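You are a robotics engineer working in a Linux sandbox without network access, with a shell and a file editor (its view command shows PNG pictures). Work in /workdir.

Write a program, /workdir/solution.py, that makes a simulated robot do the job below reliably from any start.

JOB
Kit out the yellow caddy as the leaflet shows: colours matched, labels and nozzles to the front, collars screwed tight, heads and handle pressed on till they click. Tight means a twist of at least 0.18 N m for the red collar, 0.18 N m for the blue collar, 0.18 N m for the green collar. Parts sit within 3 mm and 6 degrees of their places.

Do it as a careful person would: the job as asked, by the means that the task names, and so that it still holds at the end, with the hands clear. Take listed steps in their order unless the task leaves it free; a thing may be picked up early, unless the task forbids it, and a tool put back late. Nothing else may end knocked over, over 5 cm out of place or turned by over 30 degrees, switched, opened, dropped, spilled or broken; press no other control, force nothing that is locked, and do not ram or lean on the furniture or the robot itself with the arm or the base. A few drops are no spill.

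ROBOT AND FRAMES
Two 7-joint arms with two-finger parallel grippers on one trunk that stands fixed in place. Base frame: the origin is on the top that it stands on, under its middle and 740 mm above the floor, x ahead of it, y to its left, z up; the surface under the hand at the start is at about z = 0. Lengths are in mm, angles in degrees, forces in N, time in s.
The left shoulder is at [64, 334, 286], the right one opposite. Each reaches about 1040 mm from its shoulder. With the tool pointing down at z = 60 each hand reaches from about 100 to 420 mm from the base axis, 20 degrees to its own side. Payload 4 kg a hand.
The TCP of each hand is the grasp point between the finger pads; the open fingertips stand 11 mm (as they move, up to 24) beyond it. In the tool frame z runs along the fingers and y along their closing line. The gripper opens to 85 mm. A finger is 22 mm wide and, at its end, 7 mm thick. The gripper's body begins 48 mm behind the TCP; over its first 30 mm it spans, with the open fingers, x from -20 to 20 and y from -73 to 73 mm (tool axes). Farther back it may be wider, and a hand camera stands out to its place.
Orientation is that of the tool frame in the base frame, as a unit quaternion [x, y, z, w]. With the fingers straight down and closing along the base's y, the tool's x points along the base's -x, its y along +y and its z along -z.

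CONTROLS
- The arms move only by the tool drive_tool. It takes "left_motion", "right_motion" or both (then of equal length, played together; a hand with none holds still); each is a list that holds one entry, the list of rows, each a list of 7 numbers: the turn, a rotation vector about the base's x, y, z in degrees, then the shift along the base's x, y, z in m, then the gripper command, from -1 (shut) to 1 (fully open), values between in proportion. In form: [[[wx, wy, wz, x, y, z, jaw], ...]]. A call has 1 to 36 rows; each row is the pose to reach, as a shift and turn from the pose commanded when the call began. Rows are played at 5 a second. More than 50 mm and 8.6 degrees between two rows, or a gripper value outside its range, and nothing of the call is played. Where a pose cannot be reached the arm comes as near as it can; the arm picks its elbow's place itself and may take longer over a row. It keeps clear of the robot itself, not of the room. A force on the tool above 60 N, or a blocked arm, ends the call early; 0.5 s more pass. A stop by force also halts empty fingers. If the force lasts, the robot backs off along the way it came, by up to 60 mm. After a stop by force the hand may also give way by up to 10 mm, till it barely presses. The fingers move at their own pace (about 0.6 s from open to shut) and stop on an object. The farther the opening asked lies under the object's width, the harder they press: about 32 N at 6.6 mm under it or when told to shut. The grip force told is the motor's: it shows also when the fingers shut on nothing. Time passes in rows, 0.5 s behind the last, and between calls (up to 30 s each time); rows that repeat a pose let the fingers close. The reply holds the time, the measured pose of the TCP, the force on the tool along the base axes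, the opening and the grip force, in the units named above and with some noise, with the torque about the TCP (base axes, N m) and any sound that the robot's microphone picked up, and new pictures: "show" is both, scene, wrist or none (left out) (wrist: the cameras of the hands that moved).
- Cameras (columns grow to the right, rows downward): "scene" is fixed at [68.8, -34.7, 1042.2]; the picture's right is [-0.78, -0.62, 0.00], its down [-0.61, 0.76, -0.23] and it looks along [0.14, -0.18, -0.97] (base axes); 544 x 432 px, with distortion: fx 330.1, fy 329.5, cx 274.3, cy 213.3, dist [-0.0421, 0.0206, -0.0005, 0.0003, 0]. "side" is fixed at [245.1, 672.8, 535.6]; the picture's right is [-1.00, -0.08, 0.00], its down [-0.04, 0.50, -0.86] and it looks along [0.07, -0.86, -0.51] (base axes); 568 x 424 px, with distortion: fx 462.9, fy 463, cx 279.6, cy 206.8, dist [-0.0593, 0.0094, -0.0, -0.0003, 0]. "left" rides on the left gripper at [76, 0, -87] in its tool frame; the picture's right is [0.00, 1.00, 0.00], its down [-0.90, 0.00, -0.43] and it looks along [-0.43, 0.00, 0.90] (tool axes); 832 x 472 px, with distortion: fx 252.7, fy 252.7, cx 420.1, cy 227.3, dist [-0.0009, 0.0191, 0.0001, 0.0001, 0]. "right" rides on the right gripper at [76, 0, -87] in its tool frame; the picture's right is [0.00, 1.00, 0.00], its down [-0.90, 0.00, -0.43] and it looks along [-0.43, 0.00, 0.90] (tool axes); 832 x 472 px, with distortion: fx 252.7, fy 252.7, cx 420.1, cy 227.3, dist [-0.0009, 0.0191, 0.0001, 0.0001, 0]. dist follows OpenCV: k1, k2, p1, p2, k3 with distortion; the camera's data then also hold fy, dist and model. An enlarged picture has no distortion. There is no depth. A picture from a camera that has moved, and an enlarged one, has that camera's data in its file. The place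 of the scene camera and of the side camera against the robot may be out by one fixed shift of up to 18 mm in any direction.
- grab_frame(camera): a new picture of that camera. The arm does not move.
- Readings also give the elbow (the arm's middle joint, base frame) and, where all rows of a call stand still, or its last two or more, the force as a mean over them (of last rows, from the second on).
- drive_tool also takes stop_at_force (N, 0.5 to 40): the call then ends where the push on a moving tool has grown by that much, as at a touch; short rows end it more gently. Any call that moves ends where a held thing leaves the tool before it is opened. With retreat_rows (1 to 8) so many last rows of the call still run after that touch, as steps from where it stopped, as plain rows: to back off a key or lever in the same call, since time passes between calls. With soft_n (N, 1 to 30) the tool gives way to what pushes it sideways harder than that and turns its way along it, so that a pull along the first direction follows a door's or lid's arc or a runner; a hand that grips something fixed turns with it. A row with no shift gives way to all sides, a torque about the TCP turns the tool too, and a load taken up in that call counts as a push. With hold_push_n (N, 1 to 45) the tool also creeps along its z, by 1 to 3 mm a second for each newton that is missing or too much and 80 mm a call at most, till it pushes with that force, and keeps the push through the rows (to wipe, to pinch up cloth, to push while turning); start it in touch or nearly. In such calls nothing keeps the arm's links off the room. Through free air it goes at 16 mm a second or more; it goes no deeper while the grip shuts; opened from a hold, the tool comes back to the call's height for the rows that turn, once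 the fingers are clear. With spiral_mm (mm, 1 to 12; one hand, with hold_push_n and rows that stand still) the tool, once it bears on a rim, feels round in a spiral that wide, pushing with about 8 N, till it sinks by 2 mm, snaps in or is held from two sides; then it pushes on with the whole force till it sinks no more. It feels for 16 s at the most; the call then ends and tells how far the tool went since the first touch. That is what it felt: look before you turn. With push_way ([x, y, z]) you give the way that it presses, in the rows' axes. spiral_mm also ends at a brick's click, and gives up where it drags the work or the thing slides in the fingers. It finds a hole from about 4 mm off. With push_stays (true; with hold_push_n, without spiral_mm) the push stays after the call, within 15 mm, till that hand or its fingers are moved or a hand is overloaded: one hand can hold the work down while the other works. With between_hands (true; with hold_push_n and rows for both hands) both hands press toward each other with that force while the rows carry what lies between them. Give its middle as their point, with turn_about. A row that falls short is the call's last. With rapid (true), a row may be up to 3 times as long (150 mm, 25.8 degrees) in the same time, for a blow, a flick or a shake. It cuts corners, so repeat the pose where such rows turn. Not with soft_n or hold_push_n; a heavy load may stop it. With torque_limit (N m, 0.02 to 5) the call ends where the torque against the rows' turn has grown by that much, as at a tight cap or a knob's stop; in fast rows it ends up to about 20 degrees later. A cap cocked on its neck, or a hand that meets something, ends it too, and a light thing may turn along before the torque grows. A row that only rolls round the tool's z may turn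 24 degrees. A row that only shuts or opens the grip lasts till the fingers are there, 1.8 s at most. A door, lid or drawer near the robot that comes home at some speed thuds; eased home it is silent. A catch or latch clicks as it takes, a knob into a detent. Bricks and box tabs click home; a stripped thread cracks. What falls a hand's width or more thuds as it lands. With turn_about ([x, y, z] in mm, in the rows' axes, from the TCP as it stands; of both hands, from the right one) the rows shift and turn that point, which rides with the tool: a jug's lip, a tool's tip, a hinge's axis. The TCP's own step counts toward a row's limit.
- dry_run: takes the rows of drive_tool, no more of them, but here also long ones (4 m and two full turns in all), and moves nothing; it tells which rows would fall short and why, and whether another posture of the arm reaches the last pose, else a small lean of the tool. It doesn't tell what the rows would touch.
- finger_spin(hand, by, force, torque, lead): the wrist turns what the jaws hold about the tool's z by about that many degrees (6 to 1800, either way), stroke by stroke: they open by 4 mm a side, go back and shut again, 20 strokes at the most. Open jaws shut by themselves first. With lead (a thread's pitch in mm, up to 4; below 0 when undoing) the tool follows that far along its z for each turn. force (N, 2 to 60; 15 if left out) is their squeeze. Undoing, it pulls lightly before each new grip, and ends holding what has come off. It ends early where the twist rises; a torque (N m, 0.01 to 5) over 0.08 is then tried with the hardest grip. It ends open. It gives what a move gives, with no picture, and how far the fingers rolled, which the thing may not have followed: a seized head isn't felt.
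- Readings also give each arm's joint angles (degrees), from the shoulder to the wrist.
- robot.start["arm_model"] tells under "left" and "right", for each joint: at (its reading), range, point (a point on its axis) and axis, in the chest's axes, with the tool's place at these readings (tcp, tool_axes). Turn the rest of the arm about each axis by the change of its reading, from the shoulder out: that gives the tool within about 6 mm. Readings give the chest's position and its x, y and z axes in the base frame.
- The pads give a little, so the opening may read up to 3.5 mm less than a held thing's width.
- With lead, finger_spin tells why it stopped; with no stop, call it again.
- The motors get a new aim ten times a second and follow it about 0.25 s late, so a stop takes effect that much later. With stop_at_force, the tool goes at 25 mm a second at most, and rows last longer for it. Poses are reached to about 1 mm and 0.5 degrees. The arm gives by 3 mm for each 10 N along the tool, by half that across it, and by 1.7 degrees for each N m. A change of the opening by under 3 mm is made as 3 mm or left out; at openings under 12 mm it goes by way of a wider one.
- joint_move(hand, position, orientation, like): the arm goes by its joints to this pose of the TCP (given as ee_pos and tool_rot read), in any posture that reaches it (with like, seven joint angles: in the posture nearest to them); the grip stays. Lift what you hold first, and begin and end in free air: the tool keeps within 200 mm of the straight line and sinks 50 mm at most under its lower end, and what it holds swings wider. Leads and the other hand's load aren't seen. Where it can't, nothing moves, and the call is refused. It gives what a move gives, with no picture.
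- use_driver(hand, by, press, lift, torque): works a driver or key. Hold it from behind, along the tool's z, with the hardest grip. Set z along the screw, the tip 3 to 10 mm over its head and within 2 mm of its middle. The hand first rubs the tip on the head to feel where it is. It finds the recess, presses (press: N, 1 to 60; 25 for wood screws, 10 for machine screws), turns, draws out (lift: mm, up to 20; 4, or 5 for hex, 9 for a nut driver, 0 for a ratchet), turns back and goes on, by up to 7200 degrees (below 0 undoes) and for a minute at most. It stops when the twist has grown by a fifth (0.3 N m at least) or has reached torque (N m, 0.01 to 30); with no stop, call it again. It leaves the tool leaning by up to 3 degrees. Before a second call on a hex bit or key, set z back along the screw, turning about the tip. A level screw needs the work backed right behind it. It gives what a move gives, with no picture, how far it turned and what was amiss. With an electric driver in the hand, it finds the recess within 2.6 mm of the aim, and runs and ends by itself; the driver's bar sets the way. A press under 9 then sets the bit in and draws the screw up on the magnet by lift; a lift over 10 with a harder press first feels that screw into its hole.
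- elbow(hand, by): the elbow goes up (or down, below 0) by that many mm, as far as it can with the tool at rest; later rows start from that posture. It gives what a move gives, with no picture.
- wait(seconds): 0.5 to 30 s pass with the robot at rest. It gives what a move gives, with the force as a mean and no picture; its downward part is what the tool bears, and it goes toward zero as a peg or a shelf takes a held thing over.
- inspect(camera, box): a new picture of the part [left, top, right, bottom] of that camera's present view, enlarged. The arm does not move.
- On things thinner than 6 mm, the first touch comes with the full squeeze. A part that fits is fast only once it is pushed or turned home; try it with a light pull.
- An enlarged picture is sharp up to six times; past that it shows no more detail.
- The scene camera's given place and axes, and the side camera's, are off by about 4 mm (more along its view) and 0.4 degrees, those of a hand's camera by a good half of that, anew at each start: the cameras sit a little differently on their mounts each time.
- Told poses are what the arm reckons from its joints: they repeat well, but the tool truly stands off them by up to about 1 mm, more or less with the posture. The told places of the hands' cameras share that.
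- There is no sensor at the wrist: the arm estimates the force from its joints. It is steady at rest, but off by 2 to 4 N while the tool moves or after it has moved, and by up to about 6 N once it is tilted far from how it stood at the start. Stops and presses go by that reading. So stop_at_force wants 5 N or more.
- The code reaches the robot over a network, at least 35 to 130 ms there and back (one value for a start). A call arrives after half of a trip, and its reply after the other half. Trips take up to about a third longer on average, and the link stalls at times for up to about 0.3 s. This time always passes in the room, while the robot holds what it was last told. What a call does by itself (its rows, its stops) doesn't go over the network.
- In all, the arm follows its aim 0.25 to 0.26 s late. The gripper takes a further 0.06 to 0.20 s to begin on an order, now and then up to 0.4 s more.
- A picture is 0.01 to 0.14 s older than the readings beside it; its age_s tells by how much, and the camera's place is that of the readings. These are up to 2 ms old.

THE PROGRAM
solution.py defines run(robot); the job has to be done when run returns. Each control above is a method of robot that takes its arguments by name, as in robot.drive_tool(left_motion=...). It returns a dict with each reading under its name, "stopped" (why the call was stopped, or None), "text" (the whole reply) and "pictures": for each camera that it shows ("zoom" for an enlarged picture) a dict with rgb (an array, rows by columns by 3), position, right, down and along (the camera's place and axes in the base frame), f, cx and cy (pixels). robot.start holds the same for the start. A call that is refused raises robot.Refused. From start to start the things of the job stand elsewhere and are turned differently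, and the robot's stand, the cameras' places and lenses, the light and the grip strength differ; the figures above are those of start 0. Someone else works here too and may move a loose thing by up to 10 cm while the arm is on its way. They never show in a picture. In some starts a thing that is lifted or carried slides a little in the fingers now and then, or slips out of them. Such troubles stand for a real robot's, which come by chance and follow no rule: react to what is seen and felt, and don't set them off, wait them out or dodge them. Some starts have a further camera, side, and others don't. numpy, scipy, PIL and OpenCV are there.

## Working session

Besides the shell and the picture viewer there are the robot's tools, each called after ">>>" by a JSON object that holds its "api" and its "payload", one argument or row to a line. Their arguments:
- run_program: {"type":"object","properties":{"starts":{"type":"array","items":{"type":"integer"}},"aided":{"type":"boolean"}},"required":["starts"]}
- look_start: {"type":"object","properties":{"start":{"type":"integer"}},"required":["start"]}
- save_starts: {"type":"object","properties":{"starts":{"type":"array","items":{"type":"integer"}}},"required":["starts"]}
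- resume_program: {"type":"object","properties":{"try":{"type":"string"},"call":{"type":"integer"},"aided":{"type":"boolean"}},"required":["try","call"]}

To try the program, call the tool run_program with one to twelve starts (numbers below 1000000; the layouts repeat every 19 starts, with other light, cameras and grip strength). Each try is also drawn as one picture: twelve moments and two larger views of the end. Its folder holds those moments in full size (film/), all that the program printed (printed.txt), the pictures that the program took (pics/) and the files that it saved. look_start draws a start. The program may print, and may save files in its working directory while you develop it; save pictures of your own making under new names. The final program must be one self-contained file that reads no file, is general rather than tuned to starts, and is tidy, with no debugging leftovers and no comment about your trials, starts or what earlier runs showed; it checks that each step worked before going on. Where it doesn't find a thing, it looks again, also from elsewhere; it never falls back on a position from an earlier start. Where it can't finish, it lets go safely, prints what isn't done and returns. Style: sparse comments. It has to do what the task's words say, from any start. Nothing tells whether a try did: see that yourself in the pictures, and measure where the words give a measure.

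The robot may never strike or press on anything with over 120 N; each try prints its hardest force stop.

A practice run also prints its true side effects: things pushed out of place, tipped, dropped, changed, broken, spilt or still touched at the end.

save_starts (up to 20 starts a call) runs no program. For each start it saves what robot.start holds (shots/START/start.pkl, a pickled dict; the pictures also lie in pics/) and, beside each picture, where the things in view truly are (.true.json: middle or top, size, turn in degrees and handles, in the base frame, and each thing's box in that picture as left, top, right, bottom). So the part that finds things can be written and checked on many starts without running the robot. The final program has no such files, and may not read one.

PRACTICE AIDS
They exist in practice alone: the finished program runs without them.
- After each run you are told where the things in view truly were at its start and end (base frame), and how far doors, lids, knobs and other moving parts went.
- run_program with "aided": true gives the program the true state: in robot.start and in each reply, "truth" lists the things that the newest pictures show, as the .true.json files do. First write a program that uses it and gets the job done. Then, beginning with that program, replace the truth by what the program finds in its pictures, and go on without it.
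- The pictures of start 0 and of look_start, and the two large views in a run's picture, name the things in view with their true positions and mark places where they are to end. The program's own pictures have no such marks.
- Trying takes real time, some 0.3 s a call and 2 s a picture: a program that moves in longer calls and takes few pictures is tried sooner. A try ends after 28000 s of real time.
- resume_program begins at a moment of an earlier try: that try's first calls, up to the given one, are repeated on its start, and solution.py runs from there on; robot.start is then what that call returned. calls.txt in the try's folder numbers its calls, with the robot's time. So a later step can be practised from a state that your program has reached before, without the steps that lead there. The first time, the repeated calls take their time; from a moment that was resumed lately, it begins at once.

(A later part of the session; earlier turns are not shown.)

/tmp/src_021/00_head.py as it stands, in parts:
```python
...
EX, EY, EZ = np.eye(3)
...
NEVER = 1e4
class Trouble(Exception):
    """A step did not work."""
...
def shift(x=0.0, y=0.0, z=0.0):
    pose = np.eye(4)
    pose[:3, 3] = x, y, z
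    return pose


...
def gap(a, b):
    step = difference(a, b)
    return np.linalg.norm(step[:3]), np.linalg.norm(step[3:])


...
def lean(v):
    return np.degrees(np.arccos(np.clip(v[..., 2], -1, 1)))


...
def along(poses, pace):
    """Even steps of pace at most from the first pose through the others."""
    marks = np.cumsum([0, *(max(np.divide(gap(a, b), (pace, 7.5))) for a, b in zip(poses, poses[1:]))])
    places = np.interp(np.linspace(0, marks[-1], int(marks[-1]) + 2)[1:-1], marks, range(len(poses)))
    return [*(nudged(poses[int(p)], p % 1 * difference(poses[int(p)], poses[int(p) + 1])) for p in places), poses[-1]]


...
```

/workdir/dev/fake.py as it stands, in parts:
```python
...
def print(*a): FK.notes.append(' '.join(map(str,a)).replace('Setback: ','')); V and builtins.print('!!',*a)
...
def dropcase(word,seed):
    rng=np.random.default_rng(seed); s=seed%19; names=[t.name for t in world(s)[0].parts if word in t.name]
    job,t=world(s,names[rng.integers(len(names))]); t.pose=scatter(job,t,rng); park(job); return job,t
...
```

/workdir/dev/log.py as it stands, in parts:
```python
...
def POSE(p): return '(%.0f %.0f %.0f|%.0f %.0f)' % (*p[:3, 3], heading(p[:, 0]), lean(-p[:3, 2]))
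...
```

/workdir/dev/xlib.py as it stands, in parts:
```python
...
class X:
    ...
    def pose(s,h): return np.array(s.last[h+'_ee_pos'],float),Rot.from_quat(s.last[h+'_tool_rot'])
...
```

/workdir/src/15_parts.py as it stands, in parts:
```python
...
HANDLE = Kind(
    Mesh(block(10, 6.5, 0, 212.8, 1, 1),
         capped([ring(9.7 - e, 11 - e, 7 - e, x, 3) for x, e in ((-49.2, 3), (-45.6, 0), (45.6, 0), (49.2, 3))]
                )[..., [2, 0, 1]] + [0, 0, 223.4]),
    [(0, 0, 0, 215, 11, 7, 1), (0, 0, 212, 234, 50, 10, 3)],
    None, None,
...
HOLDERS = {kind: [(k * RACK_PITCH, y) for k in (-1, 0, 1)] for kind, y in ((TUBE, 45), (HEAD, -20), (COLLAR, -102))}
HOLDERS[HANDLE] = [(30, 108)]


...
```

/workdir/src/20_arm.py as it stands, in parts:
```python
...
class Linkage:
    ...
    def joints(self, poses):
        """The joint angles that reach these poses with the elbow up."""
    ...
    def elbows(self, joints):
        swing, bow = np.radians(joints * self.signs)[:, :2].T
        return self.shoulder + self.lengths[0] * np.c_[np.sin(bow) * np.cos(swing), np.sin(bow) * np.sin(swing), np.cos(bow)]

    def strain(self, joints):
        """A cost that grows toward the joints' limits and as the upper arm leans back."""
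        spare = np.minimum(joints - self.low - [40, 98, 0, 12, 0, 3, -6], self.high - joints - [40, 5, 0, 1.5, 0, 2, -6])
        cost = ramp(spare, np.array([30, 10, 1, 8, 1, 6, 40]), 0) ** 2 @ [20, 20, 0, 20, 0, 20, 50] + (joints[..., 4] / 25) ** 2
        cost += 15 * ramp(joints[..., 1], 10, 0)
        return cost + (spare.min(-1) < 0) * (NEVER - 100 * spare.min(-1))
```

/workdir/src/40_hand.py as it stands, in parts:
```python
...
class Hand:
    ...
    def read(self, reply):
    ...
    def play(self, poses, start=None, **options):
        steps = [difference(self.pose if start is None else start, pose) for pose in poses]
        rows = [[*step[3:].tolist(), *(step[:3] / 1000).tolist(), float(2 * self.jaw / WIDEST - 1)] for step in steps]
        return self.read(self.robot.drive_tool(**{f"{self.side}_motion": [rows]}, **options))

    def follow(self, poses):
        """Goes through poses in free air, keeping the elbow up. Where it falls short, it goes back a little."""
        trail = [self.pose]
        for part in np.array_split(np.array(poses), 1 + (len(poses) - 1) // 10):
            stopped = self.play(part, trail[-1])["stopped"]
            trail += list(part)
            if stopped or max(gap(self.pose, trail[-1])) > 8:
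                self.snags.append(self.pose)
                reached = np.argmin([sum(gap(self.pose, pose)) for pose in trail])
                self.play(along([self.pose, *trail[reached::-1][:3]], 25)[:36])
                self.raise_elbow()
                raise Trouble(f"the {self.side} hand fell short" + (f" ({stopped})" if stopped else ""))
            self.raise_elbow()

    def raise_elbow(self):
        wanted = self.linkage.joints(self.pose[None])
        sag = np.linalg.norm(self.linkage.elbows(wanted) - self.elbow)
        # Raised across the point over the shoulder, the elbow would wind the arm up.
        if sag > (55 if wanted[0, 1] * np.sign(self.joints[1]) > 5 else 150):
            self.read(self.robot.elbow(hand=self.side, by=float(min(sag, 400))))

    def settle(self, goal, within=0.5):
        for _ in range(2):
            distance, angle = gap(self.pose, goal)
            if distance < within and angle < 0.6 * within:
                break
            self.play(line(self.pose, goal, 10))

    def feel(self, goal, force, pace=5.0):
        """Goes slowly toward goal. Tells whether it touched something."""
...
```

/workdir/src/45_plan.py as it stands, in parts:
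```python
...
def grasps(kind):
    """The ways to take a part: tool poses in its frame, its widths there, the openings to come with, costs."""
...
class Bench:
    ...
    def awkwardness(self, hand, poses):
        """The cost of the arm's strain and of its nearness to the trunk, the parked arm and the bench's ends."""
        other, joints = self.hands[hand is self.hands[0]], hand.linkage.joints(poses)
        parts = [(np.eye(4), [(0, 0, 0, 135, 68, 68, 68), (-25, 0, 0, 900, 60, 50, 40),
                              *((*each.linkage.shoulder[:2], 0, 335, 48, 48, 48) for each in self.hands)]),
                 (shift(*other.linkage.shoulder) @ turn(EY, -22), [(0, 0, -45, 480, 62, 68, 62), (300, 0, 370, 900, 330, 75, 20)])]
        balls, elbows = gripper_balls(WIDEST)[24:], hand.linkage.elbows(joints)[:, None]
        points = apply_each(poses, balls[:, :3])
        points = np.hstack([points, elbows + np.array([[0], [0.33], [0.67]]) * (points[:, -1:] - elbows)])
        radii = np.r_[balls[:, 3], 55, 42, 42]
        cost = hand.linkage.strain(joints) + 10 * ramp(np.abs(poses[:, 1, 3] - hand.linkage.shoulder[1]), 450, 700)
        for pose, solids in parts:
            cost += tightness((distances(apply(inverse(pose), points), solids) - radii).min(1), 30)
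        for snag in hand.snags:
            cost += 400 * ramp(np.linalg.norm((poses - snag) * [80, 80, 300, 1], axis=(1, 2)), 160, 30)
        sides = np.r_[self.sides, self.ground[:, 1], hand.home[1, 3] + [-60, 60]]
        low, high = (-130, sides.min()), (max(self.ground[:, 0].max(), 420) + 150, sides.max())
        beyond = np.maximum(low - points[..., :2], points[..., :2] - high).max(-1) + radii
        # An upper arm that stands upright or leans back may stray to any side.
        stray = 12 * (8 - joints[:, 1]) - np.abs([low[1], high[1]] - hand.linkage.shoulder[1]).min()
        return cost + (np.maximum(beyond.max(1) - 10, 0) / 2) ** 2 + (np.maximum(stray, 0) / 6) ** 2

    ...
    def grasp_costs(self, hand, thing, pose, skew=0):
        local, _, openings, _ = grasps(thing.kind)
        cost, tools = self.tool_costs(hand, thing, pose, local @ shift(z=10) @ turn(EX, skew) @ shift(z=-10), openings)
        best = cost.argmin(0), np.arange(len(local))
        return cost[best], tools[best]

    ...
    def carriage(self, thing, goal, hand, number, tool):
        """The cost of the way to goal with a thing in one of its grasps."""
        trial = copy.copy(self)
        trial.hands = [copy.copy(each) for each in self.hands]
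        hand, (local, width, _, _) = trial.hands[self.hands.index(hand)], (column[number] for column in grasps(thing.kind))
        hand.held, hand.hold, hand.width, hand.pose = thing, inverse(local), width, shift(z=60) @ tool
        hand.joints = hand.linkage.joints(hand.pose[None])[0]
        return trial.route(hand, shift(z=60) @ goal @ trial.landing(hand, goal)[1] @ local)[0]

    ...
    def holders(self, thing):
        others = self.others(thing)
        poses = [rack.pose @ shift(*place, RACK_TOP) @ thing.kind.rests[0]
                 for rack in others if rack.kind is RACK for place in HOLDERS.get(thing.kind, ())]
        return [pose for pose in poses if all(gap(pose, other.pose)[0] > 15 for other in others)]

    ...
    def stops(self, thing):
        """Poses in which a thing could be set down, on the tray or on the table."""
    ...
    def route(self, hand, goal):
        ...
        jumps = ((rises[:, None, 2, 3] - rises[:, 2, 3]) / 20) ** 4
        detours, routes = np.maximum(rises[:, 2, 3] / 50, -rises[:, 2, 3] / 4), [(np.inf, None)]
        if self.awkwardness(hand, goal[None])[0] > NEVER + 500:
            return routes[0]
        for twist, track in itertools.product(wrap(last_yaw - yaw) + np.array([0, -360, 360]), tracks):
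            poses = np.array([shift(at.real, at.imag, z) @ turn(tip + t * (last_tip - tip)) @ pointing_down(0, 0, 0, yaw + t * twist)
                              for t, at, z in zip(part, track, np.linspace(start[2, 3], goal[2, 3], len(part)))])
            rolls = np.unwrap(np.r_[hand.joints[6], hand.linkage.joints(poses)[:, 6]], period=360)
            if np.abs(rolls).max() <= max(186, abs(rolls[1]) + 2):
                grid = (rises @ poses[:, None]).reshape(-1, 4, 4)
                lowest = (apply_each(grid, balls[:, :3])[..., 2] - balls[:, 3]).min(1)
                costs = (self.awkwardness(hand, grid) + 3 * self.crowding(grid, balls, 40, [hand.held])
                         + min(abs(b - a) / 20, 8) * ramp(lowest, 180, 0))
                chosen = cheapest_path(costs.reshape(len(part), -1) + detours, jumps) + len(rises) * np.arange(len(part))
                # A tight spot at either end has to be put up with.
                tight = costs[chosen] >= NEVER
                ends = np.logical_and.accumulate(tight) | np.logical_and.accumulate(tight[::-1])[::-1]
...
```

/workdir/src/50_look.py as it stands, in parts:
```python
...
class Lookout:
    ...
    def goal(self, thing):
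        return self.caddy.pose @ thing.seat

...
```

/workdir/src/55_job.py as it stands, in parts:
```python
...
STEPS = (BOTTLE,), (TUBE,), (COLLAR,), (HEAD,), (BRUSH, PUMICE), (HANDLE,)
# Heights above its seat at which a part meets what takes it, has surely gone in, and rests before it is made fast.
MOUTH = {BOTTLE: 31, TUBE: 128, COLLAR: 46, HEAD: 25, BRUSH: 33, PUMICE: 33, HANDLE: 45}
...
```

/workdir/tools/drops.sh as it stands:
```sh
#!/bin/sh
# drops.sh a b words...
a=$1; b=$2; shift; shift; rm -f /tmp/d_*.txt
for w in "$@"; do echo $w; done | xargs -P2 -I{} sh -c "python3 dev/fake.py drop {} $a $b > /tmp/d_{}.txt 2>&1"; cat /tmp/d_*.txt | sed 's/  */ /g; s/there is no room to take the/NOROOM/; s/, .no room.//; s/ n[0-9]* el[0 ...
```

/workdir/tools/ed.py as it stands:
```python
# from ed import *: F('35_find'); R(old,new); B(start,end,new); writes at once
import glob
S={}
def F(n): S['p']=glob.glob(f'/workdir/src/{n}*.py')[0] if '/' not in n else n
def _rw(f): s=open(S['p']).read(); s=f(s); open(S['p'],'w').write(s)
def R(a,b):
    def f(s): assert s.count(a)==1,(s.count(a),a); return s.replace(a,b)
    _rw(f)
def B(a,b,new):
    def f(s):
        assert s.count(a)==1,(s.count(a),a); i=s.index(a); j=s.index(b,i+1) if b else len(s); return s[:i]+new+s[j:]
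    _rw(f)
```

View /tmp/a.png

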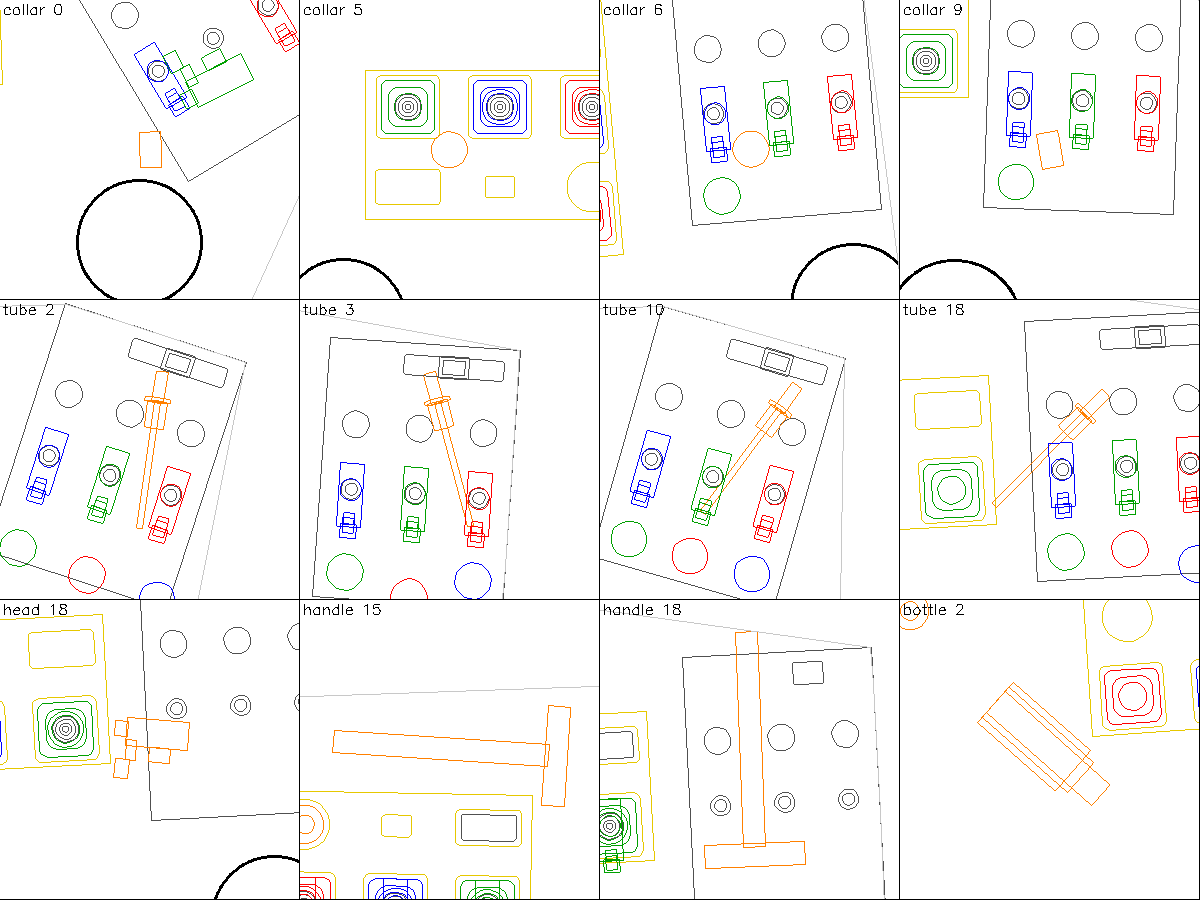

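```bash
cd /workdir; export OMP_NUM_THREADS=1 OPENBLAS_NUM_THREADS=1; cat > /tmp/t.py <<'E'
exec(open('/workdir/dev/fake.py').read()); exec(open('/workdir/dev/pcase.py').read().split('\n',1)[1])
for s in (15,18):
    job,t=dropcase('handle',s)
    for h in job.hands:
        for P in (job.goal(t),*job.bench.holders(t)):
            c,tools=job.bench.grasp_costs(h,t,P); tl=lean(-tools[:,:3,2]); w=grasps(HANDLE)[1]
            print(s,h.side,POSE(P),[int(c[(w==21)&(abs(tl-a)<1)].min(initial=99999)) for a in (7.5,15,22.5,30,37.5,45,52.5,60,67.5,75)])
    print([POSE(p) for p in job.bench.stops(t)])
E
python3 /tmp/t.py;  V=1 python3 dev/fake.py drop bottle 2 3 | grep -v "^   " | head -20 | cut -c1-150
```

```text
green bottle r(215 78 36|48 15) w54 >(220 251 27|90)
green bottle r(220 157 34|90 45) w54
bottle 1 of 1Traceback (most recent call last):
  File "/tmp/t.py", line 7, in <module>
    print(s,h.side,POSE(P),[int(c[(w==21)&(abs(tl-a)<1)].min(initial=99999)) for a in (7.5,15,22.5,30,37.5,45,52.5,60,67.5,75)])
    ~~~~~^^^^^^^^^^^^^^^^^^^^^^^^^^^^^^^^^^^^^^^^^^^^^^^^^^^^^^^^^^^^^^^^^^^^^^^^^^^^^^^^^^^^^^^^^^^^^^^^^^^^^^^^^^^^^^^^^^^^^^^
  File "<string>", line 32, in print
NameError: name 'FK' is not defined. Did you mean: 'fk'?
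```

```bash
cd /workdir; export OMP_NUM_THREADS=1 OPENBLAS_NUM_THREADS=1; sed -i '1a print=builtins.print' /tmp/t.py; python3 /tmp/t.py | cut -c1-700
```

```text
15 left (334 -53 12|-91 180) [99999, 99999, 99999, 99999, 37, 416, 10796, 10550, 11589, 12962]
15 left (446 -402 8|-93 180) [99999, 99999, 99999, 99999, 11467, 11480, 10123, 11273, 18857, 20327]
15 right (334 -53 12|-91 180) [99999, 99999, 99999, 99999, 36, 398, 1532, 10513, 11106, 11899]
15 right (446 -402 8|-93 180) [99999, 99999, 99999, 99999, 5540, 11060, 11872, 12328, 18874, 21304]
['(446 -402 8|-93 180)', '(340 357 6|0 91)', '(281 341 6|30 91)', '(239 299 6|60 91)', '(223 240 6|90 91)', '(239 181 6|120 91)', '(281 139 6|150 91)', '(340 123 6|180 91)', '(399 139 6|-150 91)', '(441 181 6|-120 91)', '(457 240 6|-90 91)', '(441 299 6|-60 91)', '(399 341 6|-30 91)', '(240 337 6|0 91)', '(181 321 6|30 91)', '(139 279 6|60 91)', '(123 220 6|90 91)', '(139 161 6|120 91)', '(181 119 6|150 91)', '(240 103 6|180 91)', '(299 119 6|-150 91)', '(341 161 6|-120 91)', '(357 220 6|-90 91)', '(341 279 6|-60 91)', '(140 277 6|0 91)', '(23 160 6|90 91)', '(39 101 6|120 91)', '(81 59 6|150 91)', '(140 43 6|180 91)', '(199 59 6|-150 91)', '(257 160 6|-90 91)', '(241 219 6|-60 91)', '(199 2
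18 left (325 -25 12|-87 180) [99999, 99999, 99999, 99999, 38, 294, 1241, 10435, 10885, 11812]
18 left (403 -319 8|-87 180) [99999, 99999, 99999, 99999, 83, 10290, 13458, 14674, 15851, 16828]
18 right (325 -25 12|-87 180) [99999, 99999, 99999, 99999, 36, 293, 10273, 10608, 11035, 11962]
18 right (403 -319 8|-87 180) [99999, 99999, 99999, 99999, 1686, 5135, 14531, 13466, 14670, 16513]
['(403 -319 8|-87 180)', '(260 357 6|0 91)', '(159 299 6|60 91)', '(143 240 6|90 91)', '(159 181 6|120 91)', '(201 139 6|150 91)', '(260 123 6|180 91)', '(319 139 6|-150 91)', '(361 181 6|-120 91)', '(377 240 6|-90 91)', '(361 299 6|-60 91)', '(140 297 6|0 91)', '(23 180 6|90 91)', '(39 121 6|120 91)', '(81 79 6|150 91)', '(140 63 6|180 91)', '(257 180 6|-90 91)', '(241 239 6|-60 91)', '(199 281 6|-30 91)', '(440 77 6|0 91)', '(381 61 6|30 91)', '(440 -157 6|180 91)', '(301 301 6|30 91)', '(259 259 6|60 91)', '(243 200 6|90 91)', '(259 141 6|120 91)', '(419 99 6|-150 91)', '(461 141 6|-120 91)', '(477 200 6|-90 91)', '(381 -39 6|30 91)']
```

```bash
cd /workdir; export OMP_NUM_THREADS=1 OPENBLAS_NUM_THREADS=1; PYTHONPATH=tools python3 - <<'E'
from ed import *
F('15')
R('''    [((0, 0, 223), EY, 20, (17,), 0), *[((0, 0, z), EX, 21, (5, 2), 40 + abs(z - 155)) for z in (190, 155, 110, 60)],
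     *[((x, 0, 223), EZ, 22, (6,), 200) for x in (-32, 32)]],''','''    [((0, 0, 223), EY, 20, (17,), 0), *[((0, 0, z), EX, 21, (5, 2), 40 + abs(z - 155)) for z in (190, 155, 110, 60)],
     *[((0, 0, z), EX, 21, (-3,), 140) for z in (170, 145)], *[((x, 0, 223), EZ, 22, (6,), 200) for x in (-32, 32)]],''')
F('45')
R("remainders = 80 + 200 * used + (base + costs + onward).min((1, 2))","remainders = 200 * used + np.minimum(80 + (base + costs + onward).min((1, 2)), NEVER / 2)")
R("zip(stops, costs, np.minimum(remainders, NEVER / 2))","zip(stops, costs, remainders)")
E
timeout 570 tools/drops.sh 0 19 handle head | cut -c1-260
```

```text
12 handle [346. -99. 17.] True sag69 wall-50 ['r(392 -157 35|128 51) w21', 'r(335 160 253|94 8) w20', 'r(335 160 253|94 8) w20'] []
handle 19 of 19
1 blue head [201. 103. 12.] False sag376 wall-10 ['r(212 99 29|-150 8) w42 >(157 25 12|90)', 'r(159 42 21|120 52) w72 >(151 40 42|174)', 'l(160 29 26|84 45) w72 >(170 28 12|90)'] ['there is no way for the right
4 green head [219. -42. 12.] False sag451 wall91 ['l(224 -32 22|-116 15) w72 >(430 412 12|90)', 'r(420 376 17|90 60) w72', 'l(228 38 242|1 34) w72'] ['there is no way for the right hand', 'short right(222 41 24
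12 blue head [184. 122. 12.] True sag176 wall46 ['r(188 132 29|-171 15) w42 >(128 90 12|90)', 'r(155 100 23|-180 8) w72 >(130 212 12|90)', 'r(140 179 21|90 38) w72'] ['short right(268 127 267|57 24)[ 39. 17. -3
18 green head [ 229. -205. 20.] False sag56 wall246 [] ['NOROOM green head']
head 16 of 19
```

```bash
cd /workdir; export OMP_NUM_THREADS=1 OPENBLAS_NUM_THREADS=1; (V=1 python3 dev/fake.py drop handle 12 13 | tr -s ' ' | head -40 | cut -c1-120 > /tmp/o1 &  V=1 python3 dev/fake.py drop head 4 5 | tr -s ' ' | sed -n 18,62p | cut -c1-120 > /tmp/o2; wait); cat /tmp/o1 /tmp/o2
```

```text
handle r(392 -157 35|128 51) w21
 left (415 329 643|0 40) [ -0. -13. -0. 67. -0. 86. 0.] 1
 left (460 329 865|90 90) [ -0. -22. -0. 75. -0. 37. 0.] 3
 right (388 -288 376|41 21) [ -7. 15. -4. 81. -11. 102. 42.] 6
 right (408 -240 324|81 37) [-15. 26. -14. 83. -20. 99. 91.] 30
 right (426 -199 280|128 52) [-21. 39. -26. 83. -25. 94. 130.] 69
 elbow [ -6. 36. 2. 84. -35. 101. 142.]
 right (426 -200 220|128 52) [ -6. 40. 2. 88. -34. 94. 147.] 5
 right (426 -200 78|128 51) [ -6. 54. 2. 91. -35. 79. 157.] 5
 right (392 -157 35|128 51) [ -2. 57. -0. 99. -39. 69. 160.] 3
 right (392 -157 100|128 51) [ -2. 49. -0. 99. -38. 75. 156.] 1
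 right (435 -92 296|145 37) [ 8. 26. -2. 87. -34. 83. 140.] 5
 right (362 124 377|175 30) [67. 18. -4. 79. 28. 68. 99.] 7
 right (315 164 280|-176 38) [80. 28. -3. 86. 43. 64. 82.] 8
 right (318 160 214|-176 37) [80. 32. -2. 93. 47. 56. 75.] 5
 right (276 157 270|-176 37) [84. 28. -4. 89. 44. 65. 77.] 9
handle r(335 160 253|94 8) w20
 right (324 154 336|138 19) [69. 24. -1. 73. 17. 72. 65.] 2
 right (336 151 322|94 8) [60. 29. 4. 65. -6. 80. 38.] 7
handle r(335 160 253|94 8) w20
 right (335 160 253|94 7) [60. 32. 3. 73. -7. 69. 39.] 7
 right (335 160 253|94 7) [60. 32. 3. 73. -7. 69. 39.] 7
 right (335 160 253|94 7) [60. 32. 3. 73. -7. 69. 39.] 7
 right (336 151 322|94 7) [60. 29. 4. 65. -6. 80. 38.] 7
12 handle [346. -99. 17.] True n31 el1 sag69 wall-50 q3 26 ['r(392 -157 35|128 51) w21', 'r(335 160 253|94 8) w20', 'r(3
handle 1 of 1
 left (420 407 90|90 15) [-11. 31. 17. 115. -32. 46. -39.] 47
green head r(420 376 17|90 60) w72
 left (420 365 268|41 9) [ -1. 14. 12. 98. -9. 75. -25.] 17
 left (370 330 420|0 10) [ 4. 7. 5. 79. -0. 104. 1.] 3
 left (415 330 643|0 40) [ 5. -14. 3. 68. 2. 86. -1.] 8
 left (460 330 865|-6 90) [ 4. -22. 1. 75. 4. 37. -3.] 10
 right (415 -329 643|0 40) [ -0. -14. 0. 68. -0. 86. 0.] 1
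 right (370 -330 420|0 10) [ -0. 7. 0. 79. 0. 104. 0.] 0
 right (447 -158 291|36 26) [ -2. 18. -9. 94. -25. 72. 40.] 16
 right (451 84 228|67 50) [ 1. 35. -34. 104. -51. 34. 90.] 98
 elbow [ 23. 31. -2. 104. -70. 48. 102.]
 right (420 203 117|90 60) [ 29. 50. -11. 106. -110. 41. 158.] 42
 right (420 316 52|90 60) [ 39. 63. -12. 89. -116. 35. 157.] 47
 right (420 376 17|90 60) [ 44. 70. -13. 77. -114. 30. 152.] 48
 right (420 376 62|90 60) [ 43. 65. -14. 79. -110. 28. 147.] 50
!! Setback: there is no way for the right hand
!! Setback: there is no way for the right hand
!! Setback: there is no way for the right hand
!! Setback: there is no way for the right hand
!! Setback: there is no way for the right hand
 right (420 376 296|90 60) [ 48. 43. -5. 74. -72. 32. 94.] 13
 right (378 306 346|21 50) [ 60. 31. 15. 80. -60. 44. 17.] 34
 right (326 217 310|-36 38) [ 76. 23. 33. 92. -52. 49. -62.] 64
 elbow [ 66. 22. 18. 92. -44. 44. -67.]
 right (279 138 314|-110 27) [ 84. 15. 35. 97. -32. 53. -144.] 49
 right (232 59 265|-175 16) [ 117. 52. 112. 109. -63. 95. -175.] 339
 elbow [ 117. 52. 112. 109. -63. 95. -175.]
 right (225 28 242|171 14) [ 108. 70. 128. 114. -68. 117. -175.] 451
 right (225 37 247|173 14) [ 109. 70. 128. 112. -69. 117. -175.] 447
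 elbow [ 109. 70. 128. 112. -69. 117. -175.]
!! Setback: the right hand fell short
 right (226 21 289|173 14) [ 109. 64. 130. 109. -63. 117. -175.] 427
 elbow [ 109. 67. 129. 111. -66. 117. -175.]
!! Setback: the right hand fell short
green head l(228 38 242|1 34) w72
 right (228 22 288|173 14) [ 109. 64. 130. 109. -64. 117. -175.] 427
 elbow [ 109. 67. 129. 111. -66. 117. -175.]
!! Setback: the right hand fell short
 right (228 22 288|173 14) [ 109. 64. 130. 109. -64. 117. -175.] 427
 elbow [ 109. 67. 129. 111. -66. 117. -175.]
!! Setback: the right hand fell short
 right (228 22 288|173 14) [ 109. 64. 130. 109. -64. 117. -175.] 427
 elbow [ 109. 67. 129. 111. -66. 117. -175.]
!! Setback: the right hand fell short
 right (228 22 288|173 14) [ 109. 64. 130. 109. -64. 117. -175.] 427
```

```bash
cd /workdir; export OMP_NUM_THREADS=1 OPENBLAS_NUM_THREADS=1; PYTHONPATH=tools python3 - <<'E'
from ed import *
F('40')
B('    def follow(self','    def settle(','''    def follow(self, poses):
        """Goes through poses in free air, keeping the elbow up. Where it falls short, it goes some way back."""
        trail, poses = [self.pose], np.array(poses)
        # An elbow that may stick out to the side is checked more often.
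        shares = 1 + 2 * (self.sticks_out(self.linkage.elbows(self.linkage.joints(poses))) > -40)
        for part in np.split(poses, 1 + np.nonzero(np.diff(np.cumsum(shares) // 10))[0]):
            stopped = self.play(part, trail[-1])["stopped"]
            trail += list(part)
            if stopped or max(gap(self.pose, trail[-1])) > 8:
                self.snags.append(self.pose)
                reached = np.argmin([sum(gap(self.pose, pose)) for pose in trail])
                self.play(along([self.pose, *trail[reached::-1][:10]], 25)[:36])
                self.raise_elbow()
                raise Trouble(f"the {self.side} hand fell short" + (f" ({stopped})" if stopped else ""))
            self.raise_elbow()

    def sticks_out(self, elbow):
        return (elbow - self.linkage.shoulder)[..., 1] * np.sign(self.linkage.shoulder[1])

    def raise_elbow(self):
        wanted = self.linkage.joints(self.pose[None])
        elbow = self.linkage.elbows(wanted)[0]
        sag = np.linalg.norm(elbow - self.elbow)
        most = 20 if self.sticks_out(self.elbow) > max(self.sticks_out(elbow), 0) else 55
        # Raised across the point over the shoulder, the elbow would wind the arm up.
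        if sag > (most if wanted[0, 1] * np.sign(self.joints[1]) > 5 else 150):
            self.read(self.robot.elbow(hand=self.side, by=float(min(sag, 400))))

''')
F('20'); R("12, 0, 3, -6]","12, 0, 3, 0]"); R("0, 2, -6]","0, 2, 0]")
F('45')
R("max(186, abs(rolls[1]) + 2)","max(178, abs(rolls[1]) + 2)")
R("radii = np.r_[balls[:, 3], 55, 42, 42]","radii = np.r_[balls[:, 3], 65, 42, 42]")
R("width, shift(z=60) @ tool","width, shift(z=MOUTH[thing.kind] + 20) @ tool")
R("shift(z=60) @ goal @ trial","shift(z=MOUTH[thing.kind] + 33) @ goal @ trial")
s=open('src/55_job.py').read(); d=s[s.index('# Heights above its seat'):s.index('TWIST =')]
F('55'); R(d,'')
F('15'); R("HOLDERS[HANDLE] = [(30, 108)]\n","HOLDERS[HANDLE] = [(30, 108)]\n"+d)
E
seq 0 18 | xargs -P2 -n5 python3 dev/fake.py full | sort -n | tr '\n' ';' | sed 's/ \[\] \[\]//g'; echo; for a in "handle 12 13" "head 4 5" "head 1 2" "head 12 13"; do echo $a; done | xargs -P2 -L1 python3 dev/fake.py drop | tr -s ' ' | cut -c1-330
```

```text
0 38s n618 el18 sag98 wall242 q3 42;1 45s n513 el8 sag95 wall77 q3 39;2 31s n530 el6 sag70 wall187 q3 42;3 29s n570 el9 sag68 wall202 q3 46;4 25s n479 el6 sag81 wall96 q3 40;5 27s n462 el8 sag78 wall46 q3 45;6 26s n422 el10 sag80 wall192 q3 44;7 23s n468 el6 sag95 wall130 q3 46;8 15s n396 el5 sag70 wall196 q3 39;9 21s n472 el13 sag98 wall96 q3 46;10 20s n441 el5 sag82 wall177 q3 43;11 23s n478 el5 sag103 wall96 q3 42;12 25s n545 el11 sag99 wall46 q3 43;13 22s n502 el9 sag83 wall192 q3 45;14 25s n465 el9 sag78 wall180 q3 45;15 35s n547 el10 sag102 wall223 q3 42;16 38s n602 el17 sag86 wall195 q3 44;17 20s n472 el8 sag83 wall143 q3 48;18 20s n487 el6 sag112 wall233 q3 43;
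12 handle [346. -99. 17.] True n48 el3 sag36 wall-16 q3 14 ['r(392 -157 35|128 51) w21', 'r(335 160 253|94 8) w20', 'r(335 160 253|94 8) w20'] []
handle 1 of 1
4 green head [219. -42. 12.] True n96 el10 sag451 wall91 q3 128 ['l(224 -32 22|-116 15) w72 >(430 412 12|90)', 'r(420 376 17|90 60) w72', 'r(263 130 302|151 10) w24'] ['there is no way for the right hand', 'short right(222 41 246|171 13)[ 108. 70. 128. 114. -68. 117. -175.]', 'the right hand fell short']
head 1 of 1
12 blue head [184. 122. 12.] True n78 el6 sag212 wall46 q3 57 ['r(188 131 29|-171 16) w42 >(128 90 12|90)', 'r(155 100 23|180 7) w72 >(130 212 12|90)', 'r(140 179 21|90 38) w72'] ['short right(271 126 266|57 24)[ 39. 17. -30. 100. 175. -44. 175.]', 'short right(254 134 271|56 24)[ 36. 18. -33. 100. 175. -44. 175.]', 'the right h
head 1 of 1
1 blue head [201. 103. 12.] True n139 el13 sag372 wall-10 q3 69 ['r(212 99 29|-150 8) w42 >(157 25 12|90)', 'r(159 42 21|120 52) w72 >(151 40 42|174)', 'l(160 29 26|-96 45) w72 >(152 -110 12|90)'] []
head 1 of 1
```

```bash
cd /workdir && ls && wc -l src/*.py && cat src/55_job.py
```

```text
build.sh
dev
pics
runs
shots
solution.py
src
start0
tools
  112 src/00_head.py
  106 src/10_mesh.py
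  245 src/15_parts.py
   46 src/20_arm.py
  138 src/30_view.py
  236 src/35_find.py
  125 src/40_hand.py
  300 src/45_plan.py
  220 src/50_look.py
  297 src/55_job.py
 1825 total


# ---------------------------------------------------------------- the job

STEPS = (BOTTLE,), (TUBE,), (COLLAR,), (HEAD,), (BRUSH, PUMICE), (HANDLE,)
TWIST = 0.4
# Offsets to try in three rounds. Most lie along the jaws' faces, where a part's place in them is least sure.
PROBES = ([(0, 0)], [(0, 0), (-2.2, 0), (2.2, 0), (0, -2), (0, 2)],
          [(-4.4, 0), (4.4, 0), (-2.6, -2.2), (2.6, -2.2), (-2.6, 2.2), (2.6, 2.2), (-6.6, 0), (6.6, 0)])
IN_HAND, SLIPPED = np.array([[0.2, 0.5, 0.2, 2, 0.7, 2], [0.3, 0.5, 1.5, 2, 4, 2]])
IN_SEAT = np.array([0.4, 0.4, 4, 0.3, 0.3, 6])


class Job(Lookout):

    def __init__(self, robot):
        super().__init__(robot)
        self.origin = self.first_hold = None

    def take(self, thing, direct):
        """Grasps a thing, unless it turns out to be in order. Gives the hand and the next stop, if not the seat."""
        for _ in range(6):
            self.find(thing)
            self.find_label(thing)
            hand, number, tool, stop = self.bench.transfer(thing, self.goal(thing), direct)
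            local, width, opening, _ = (column[number] for column in grasps(thing.kind))
            planned, hover, views = thing.pose, tool @ shift(z=-HOVER), []
            if gap(hand.pose, hover)[0] > 80:
                self.travel(hand, self.bench.vantage(hand, hover))
                hand.grip(WIDEST)
                views.append(hand.snap(thing.middle, 200))
                if self.glance(hand, views):
                    continue
            self.travel(hand, hover)
            hand.grip(WIDEST)
            close = [hand.snap(apply(tool, 25 * EZ), 50 + min(thing.kind.mesh.radius, 80) / 2)]
            if tilted(thing, 5):
                self.confirm(thing, thing.sightings + views + close, FREE / 3)
            if not (self.inspect if thing.aboard else self.confirm)(thing, close):
                thing.lose()
                continue
            if self.in_order(thing):
                return None, None
            if max(gap(planned, thing.pose)) > 5:
                continue
            tool = thing.pose @ inverse(planned) @ tool
            thing.tried.append((hand, tool))
            thing.sightings = []
            hand.grip(opening)
            hand.settle(tool @ shift(z=-HOVER), 1.5)
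            if not hand.feel(tool, 12) and gap(hand.pose, tool)[0] < 4:
                hand.settle(tool, 1)
                hand.grip(0)
                if abs(hand.width - width) < 2.5 + width / 20:
                    # The jaws square the part up, so only errors along their faces remain.
                    error = difference(np.eye(4), inverse(hand.pose) @ tool) * [1, 0, 1, 0, 1, 0]
                    hand.held, hand.hold = thing, nudged(np.eye(4), error) @ inverse(local)
                    self.origin = thing.pose = hand.pose @ hand.hold
                    self.first_hold = hand.hold
                    return hand, stop
                hand.grip(opening)
            self.back_off(hand)
        raise Trouble(f"the {thing.name} could not be taken")

    @staticmethod
    def back_off(hand):
        hand.follow(line(hand.pose, hand.pose @ shift(z=-HOVER), 12))

    def let_go(self, hand):
        hand.held = None
        hand.grip(hand.width + 12)
        self.back_off(hand)

    @staticmethod
    def lift(hand):
        hand.held.aboard = False
        hand.follow(line(hand.pose, shift(z=MOUTH[hand.held.kind] + 20) @ hand.pose, 12))

    def check_hold(self, hand, view, *twins):
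        """Sees how the thing lies in the fingers now: it may have slid down or swung about the closing line."""
        view = copy.copy(view)
        view.twins = twins
        thing, pads, taken = hand.held, view.tool @ shift(z=10), view.tool @ self.first_hold
        ups = unit(np.array([EZ, taken[:3, :3] @ self.origin[2, :3]]) @ pads[:3, :3] * [1, 0, 1])

        def tried(slide, tilt, play):
            guess = thing.moved(pads @ shift(*slide) @ turn(EY, tilt) @ inverse(pads) @ taken)
            match = fitted(guess, [view], [], play, pads, (2, 1.2, 0.7, 0.4))
            change = difference(np.eye(4), inverse(pads) @ match.pose @ inverse(taken) @ pads)
            odds = 1 if play is IN_HAND else 0.87 - (change[4] / 60) ** 2 - max((ups @ change[:3]).min(), 0) / 15
            return odds * support(match, [view], [], ways=pads[:3, ::2].T), match

        slides = [-length * up for up in ups[:1 + (ups[0] @ ups[1] < 0.9)] for length in (0, 4, 8, 12, 17)]
        slips = [tried(slide, tilt, SLIPPED) for slide in slides for tilt in (0, -4, 4, -9, 9, -16, 16, -26, 26)]
        score, match = first([tried(slides[0], 0, IN_HAND), *slips], 1)[0]
        if score > 0.8 * SURE:
            hand.hold, thing.pose = inverse(view.tool) @ match.pose, match.pose

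    def line_up(self, hand, place, height):
        """Brings the held thing over its seat, or over another place. Gives the thing's pose there."""
        thing, sure = hand.held, place is not None
        for _ in range(4):
            goal = self.goal(thing) if place is None else place
            cost, spin = self.bench.landing(hand, goal)
            if cost >= NEVER + 300 and place is None:
                raise Trouble(f"the {thing.name} lies badly in the fingers")
            over, size = shift(z=height) @ goal @ spin @ inverse(hand.hold), 45 + thing.kind.mesh.radius / 5
            self.travel(hand, shift(z=5) @ over @ shift(4, 4))
            twin = hand.snap(apply(hand.pose, (size - 20) * EZ), size)
            hand.settle(over, 1.5)
            views = [hand.snap(apply(hand.pose, (size - 20) * EZ), size)]
            self.check_hold(hand, views[0], twin)
            if place is None:
                views.append(hand.snap(goal[:3, 3] * [1, 1, 0.5], 130))
                sure |= self.confirm(self.caddy, views)
                goal = self.goal(thing)
                if thing.base is not self.caddy and self.confirm(thing.base, views, SLIDING / 10):
                    goal[:2, 3], sure = thing.base.pose[:2, 3], True
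            if not sure:
                self.find(self.caddy, again=True)
                sure = True
            elif max(gap(hand.pose, shift(z=height) @ goal @ spin @ inverse(hand.hold))) < 5:
                return goal @ spin
        raise Trouble(f"the {thing.name} could not be lined up")

    def lower(self, hand, place=None):
        """Lowers the held thing till it rests on its seat, or at another place."""
        thing = hand.held
        mouth = MOUTH[thing.kind] * (place is None or place[2, 2] > 0.9)
        loose = LOOSE.get(thing.kind, 0) * (place is None)
        inside = INSIDE[thing.kind] if place is None else 15
        for attempt, offsets in enumerate(PROBES[:3 if place is None else 2]):
            goal = self.line_up(hand, place, mouth + 28 + 10 * attempt)
            tool = goal @ inverse(hand.hold)
            for offset in offsets:
                aim = shift(*turn(EZ, tipping(tool)[1])[:2, :2] @ offset) @ tool
                hand.settle(shift(z=mouth + 8) @ aim)
                hand.feel(shift(z=loose - 7) @ aim, 7, 2.5 if thing.kind is HEAD else 5)
                if hand.pose[2, 3] < tool[2, 3] + inside:
                    hand.hold = inverse(aim) @ goal
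                    return self.note(thing, shift(z=loose) @ goal)
                hand.play([shift(z=5) @ hand.pose])
            hand.follow(line(hand.pose, raised(hand.pose, tool[2, 3] + mouth + 28), 10))
        raise Trouble(f"the {thing.name} does not go in")

    def screw(self, hand):
        collar, hand.held = hand.held, None
        hand.grip(hand.width + 16)
        if collar.fast:
            # It went tight above its seat: back it off so that the thread takes anew.
            hand.twirl(-400, 1.5 * TWIST)
        stopped = next(filter(None, (hand.twirl(300, TWIST) for _ in range(5))), "")
        collar.pose, collar.fast = self.goal(collar), "torque asked" in stopped
        self.back_off(hand)

    def press(self, hand):
        """Presses a part home as it is held, and where that is not enough, with the shut fingertips."""
        thing = hand.held
        thing.fast = hand.push() or thing.fast
        self.let_go(hand)
        if not thing.fast and lean(-hand.pose[:3, 2]) < 25:
            hand.grip(0)
            top = apply(self.goal(thing), thing.kind.mesh.high * EZ)
            tool = shift(*top - apply(hand.pose, fingertip(0) * EZ)) @ hand.pose
            hand.settle(shift(z=30) @ tool, 1)
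            hand.feel(shift(z=-4) @ tool, 7)
            thing.fast = hand.push() or hand.pose[2, 3] < tool[2, 3] + 2
            self.back_off(hand)

    def in_order(self, thing):
        if not (thing.aboard and thing.fast):
            return False
        off = inverse(self.goal(thing)) @ thing.pose
        yaw = 0 if thing.kind.round else wrap(heading(off[:, 0]), 360 / len(likenesses(thing.kind, off)))
        return np.hypot(*off[:2, 3]) < 3 and off[2, 3] < 2.8 and np.hypot(yaw, lean(off[:3, 2])) < 5

    def inspect(self, thing, views):
        """Measures how a part sits in the caddy. Tells whether it is seen there."""
        others, goal = self.bench.others(thing), self.goal(thing)
        yaw = heading((inverse(goal) @ thing.pose)[:, 0])
        guesses = [thing.moved(goal @ upright(0, 0, z, yaw)) for z in sorted({0, 5, LOOSE.get(thing.kind, 0)})]
        matches = [fitted(guess, views, others, IN_SEAT, goal, (2.5, 1.5, 0.8, 0.5)) for guess in guesses]
        score, match = first([(support(match, views, others) - 0.01 * k, match) for k, match in enumerate(matches)], 1)[0]
        if score >= SURE:
            self.note(thing, match.pose, views)
        return score >= SURE

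    def fit(self, hand, stop):
        """Brings the held part to its seat and makes it fast if the grasp suits, or sets it down at a stop."""
        thing = hand.held
        if thing.aboard and thing.kind in LOOSE and stop is None:
            goal = shift(z=thing.pose[2, 3] - self.goal(thing)[2, 3]) @ self.goal(thing)
            goal = min(likenesses(thing.kind, goal), key=lambda pose: gap(pose, thing.pose)[1])
            hand.settle(goal @ inverse(hand.hold), 1.5)
        else:
            self.lift(hand)
            self.lower(hand, stop)
            thing.stops.append(thing.pose)
        most_tilt, most_off = {COLLAR: (3, 1.8), HEAD: (25, 99), HANDLE: (25, 99)}.get(thing.kind, (90, np.inf))
        if not thing.aboard or lean(-hand.pose[:3, 2]) > most_tilt or np.hypot(*inverse(hand.hold)[:2, 3]) > most_off:
            return self.let_go(hand)
        {COLLAR: self.screw, HEAD: self.press, HANDLE: self.press}.get(thing.kind, self.let_go)(hand)
        hand.grip(WIDEST)
        views = [hand.snap(apply(hand.pose, (HOVER + 30) * EZ), radius) for radius in (60, 130)]
        self.confirm(self.caddy, views)
        if not self.inspect(thing, views):
            thing.lose()

    def install(self, thing):
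        """Puts a part in order and checks it, or gets it one grasp nearer to that."""
        self.find(thing)
        self.find_label(thing)
        hand, stop = (None, None) if self.in_order(thing) else self.take(thing, True)
        if hand:
            self.fit(hand, stop)
            self.find_label(thing)
        thing.done = self.in_order(thing)

    def make_room(self, thing):
        """Sets a thing aside where the finished sprayers would leave no room to take it."""
        self.find(thing)
        later = copy.copy(self.bench)
        later.things = [self.caddy, self.rack, *(part.moved(self.goal(part)) for part in self.of(BOTTLE, HEAD))]
        if min(later.grasp_costs(hand, thing, thing.pose)[0].min() for hand in self.hands) > 100:
            self.fit(*self.take(thing, False))

    def review(self, things):
        """Looks at the caddy from its front and checks some of its parts once more."""
        front = heading(-self.caddy.pose[:, 1])
        views = [view for aside in (25, -25) for view in self.look(self.caddy.middle + 70 * EZ, front + aside, 170)]
        if self.confirm(self.caddy, views):
            for thing in things:
                if self.inspect(thing, views):
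                    thing.done = self.in_order(thing)

    def put_down(self, hand):
        """Sets the held thing where it can rest; failing that, lowers it to the table just as it hangs."""
        thing = hand.held
        places = [(self.bench.landing(hand, place)[0], place) for place in (self.origin, *self.bench.stops(thing))]
        for spot, yaw in itertools.product(self.bench.spots(thing), range(0, 360, 90)):
            pose = pointing_down(*spot, yaw) @ hand.hold
            pose[2, 3] -= apply(pose, thing.kind.hull)[:, 2].min()
            places.append((NEVER / 2 + self.bench.landing(hand, pose)[0], pose))
        places.sort(key=lambda pair: pair[0])
        for cost, place in places[:2] + [pair for pair in places if pair[0] >= NEVER / 2][:3]:
            if not hand.held or self.attempt(self.lower, hand, place):
                break
        if hand.held:
            self.let_go(hand)
            thing.lose()

    def recover(self):
        for hand in self.hands:
            if hand.held:
                self.attempt(self.let_go if hand.held.aboard else self.put_down, hand)

    def step(self, things):
        """Installs the parts of one step of the leaflet, the handiest first. Tells whether all are done."""
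        tries = dict.fromkeys(things, 0)

        def rank(thing):
            return tries[thing], np.inf if tilted(thing) else np.linalg.norm(thing.middle - self.caddy.middle)

        while pending := [thing for thing in things if not thing.done and tries[thing] < 10]:
            thing = min(pending, key=rank)
            tries[thing] += 1
            if not self.attempt(self.install, thing):
                self.recover()
                if thing.pose is not None and not thing.aboard and tries[thing] % 2:
                    thing.lose()
        return all(thing.done for thing in things)

    def work(self):
        self.survey()
        for kinds in STEPS:
            if TUBE in kinds:
                for thing in self.of(BRUSH, PUMICE):
                    if not self.attempt(self.make_room, thing):
                        self.recover()
            things = self.of(*kinds)
            if self.step(things) and kinds[0] in (BOTTLE, HEAD, HANDLE):
                self.attempt(self.review, things)
                self.step(things)
            if not all(thing.done for thing in things):
                return


def run(robot):
    job = Job(robot)
    try:
        job.attempt(job.work)
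    finally:
        job.recover()
        for hand in job.hands:
            job.attempt(job.park, hand)
    left = [thing.name for thing in job.parts if not thing.done]
    print("Not done: " + ", ".join(left) if left else "The caddy is kitted out.")
```

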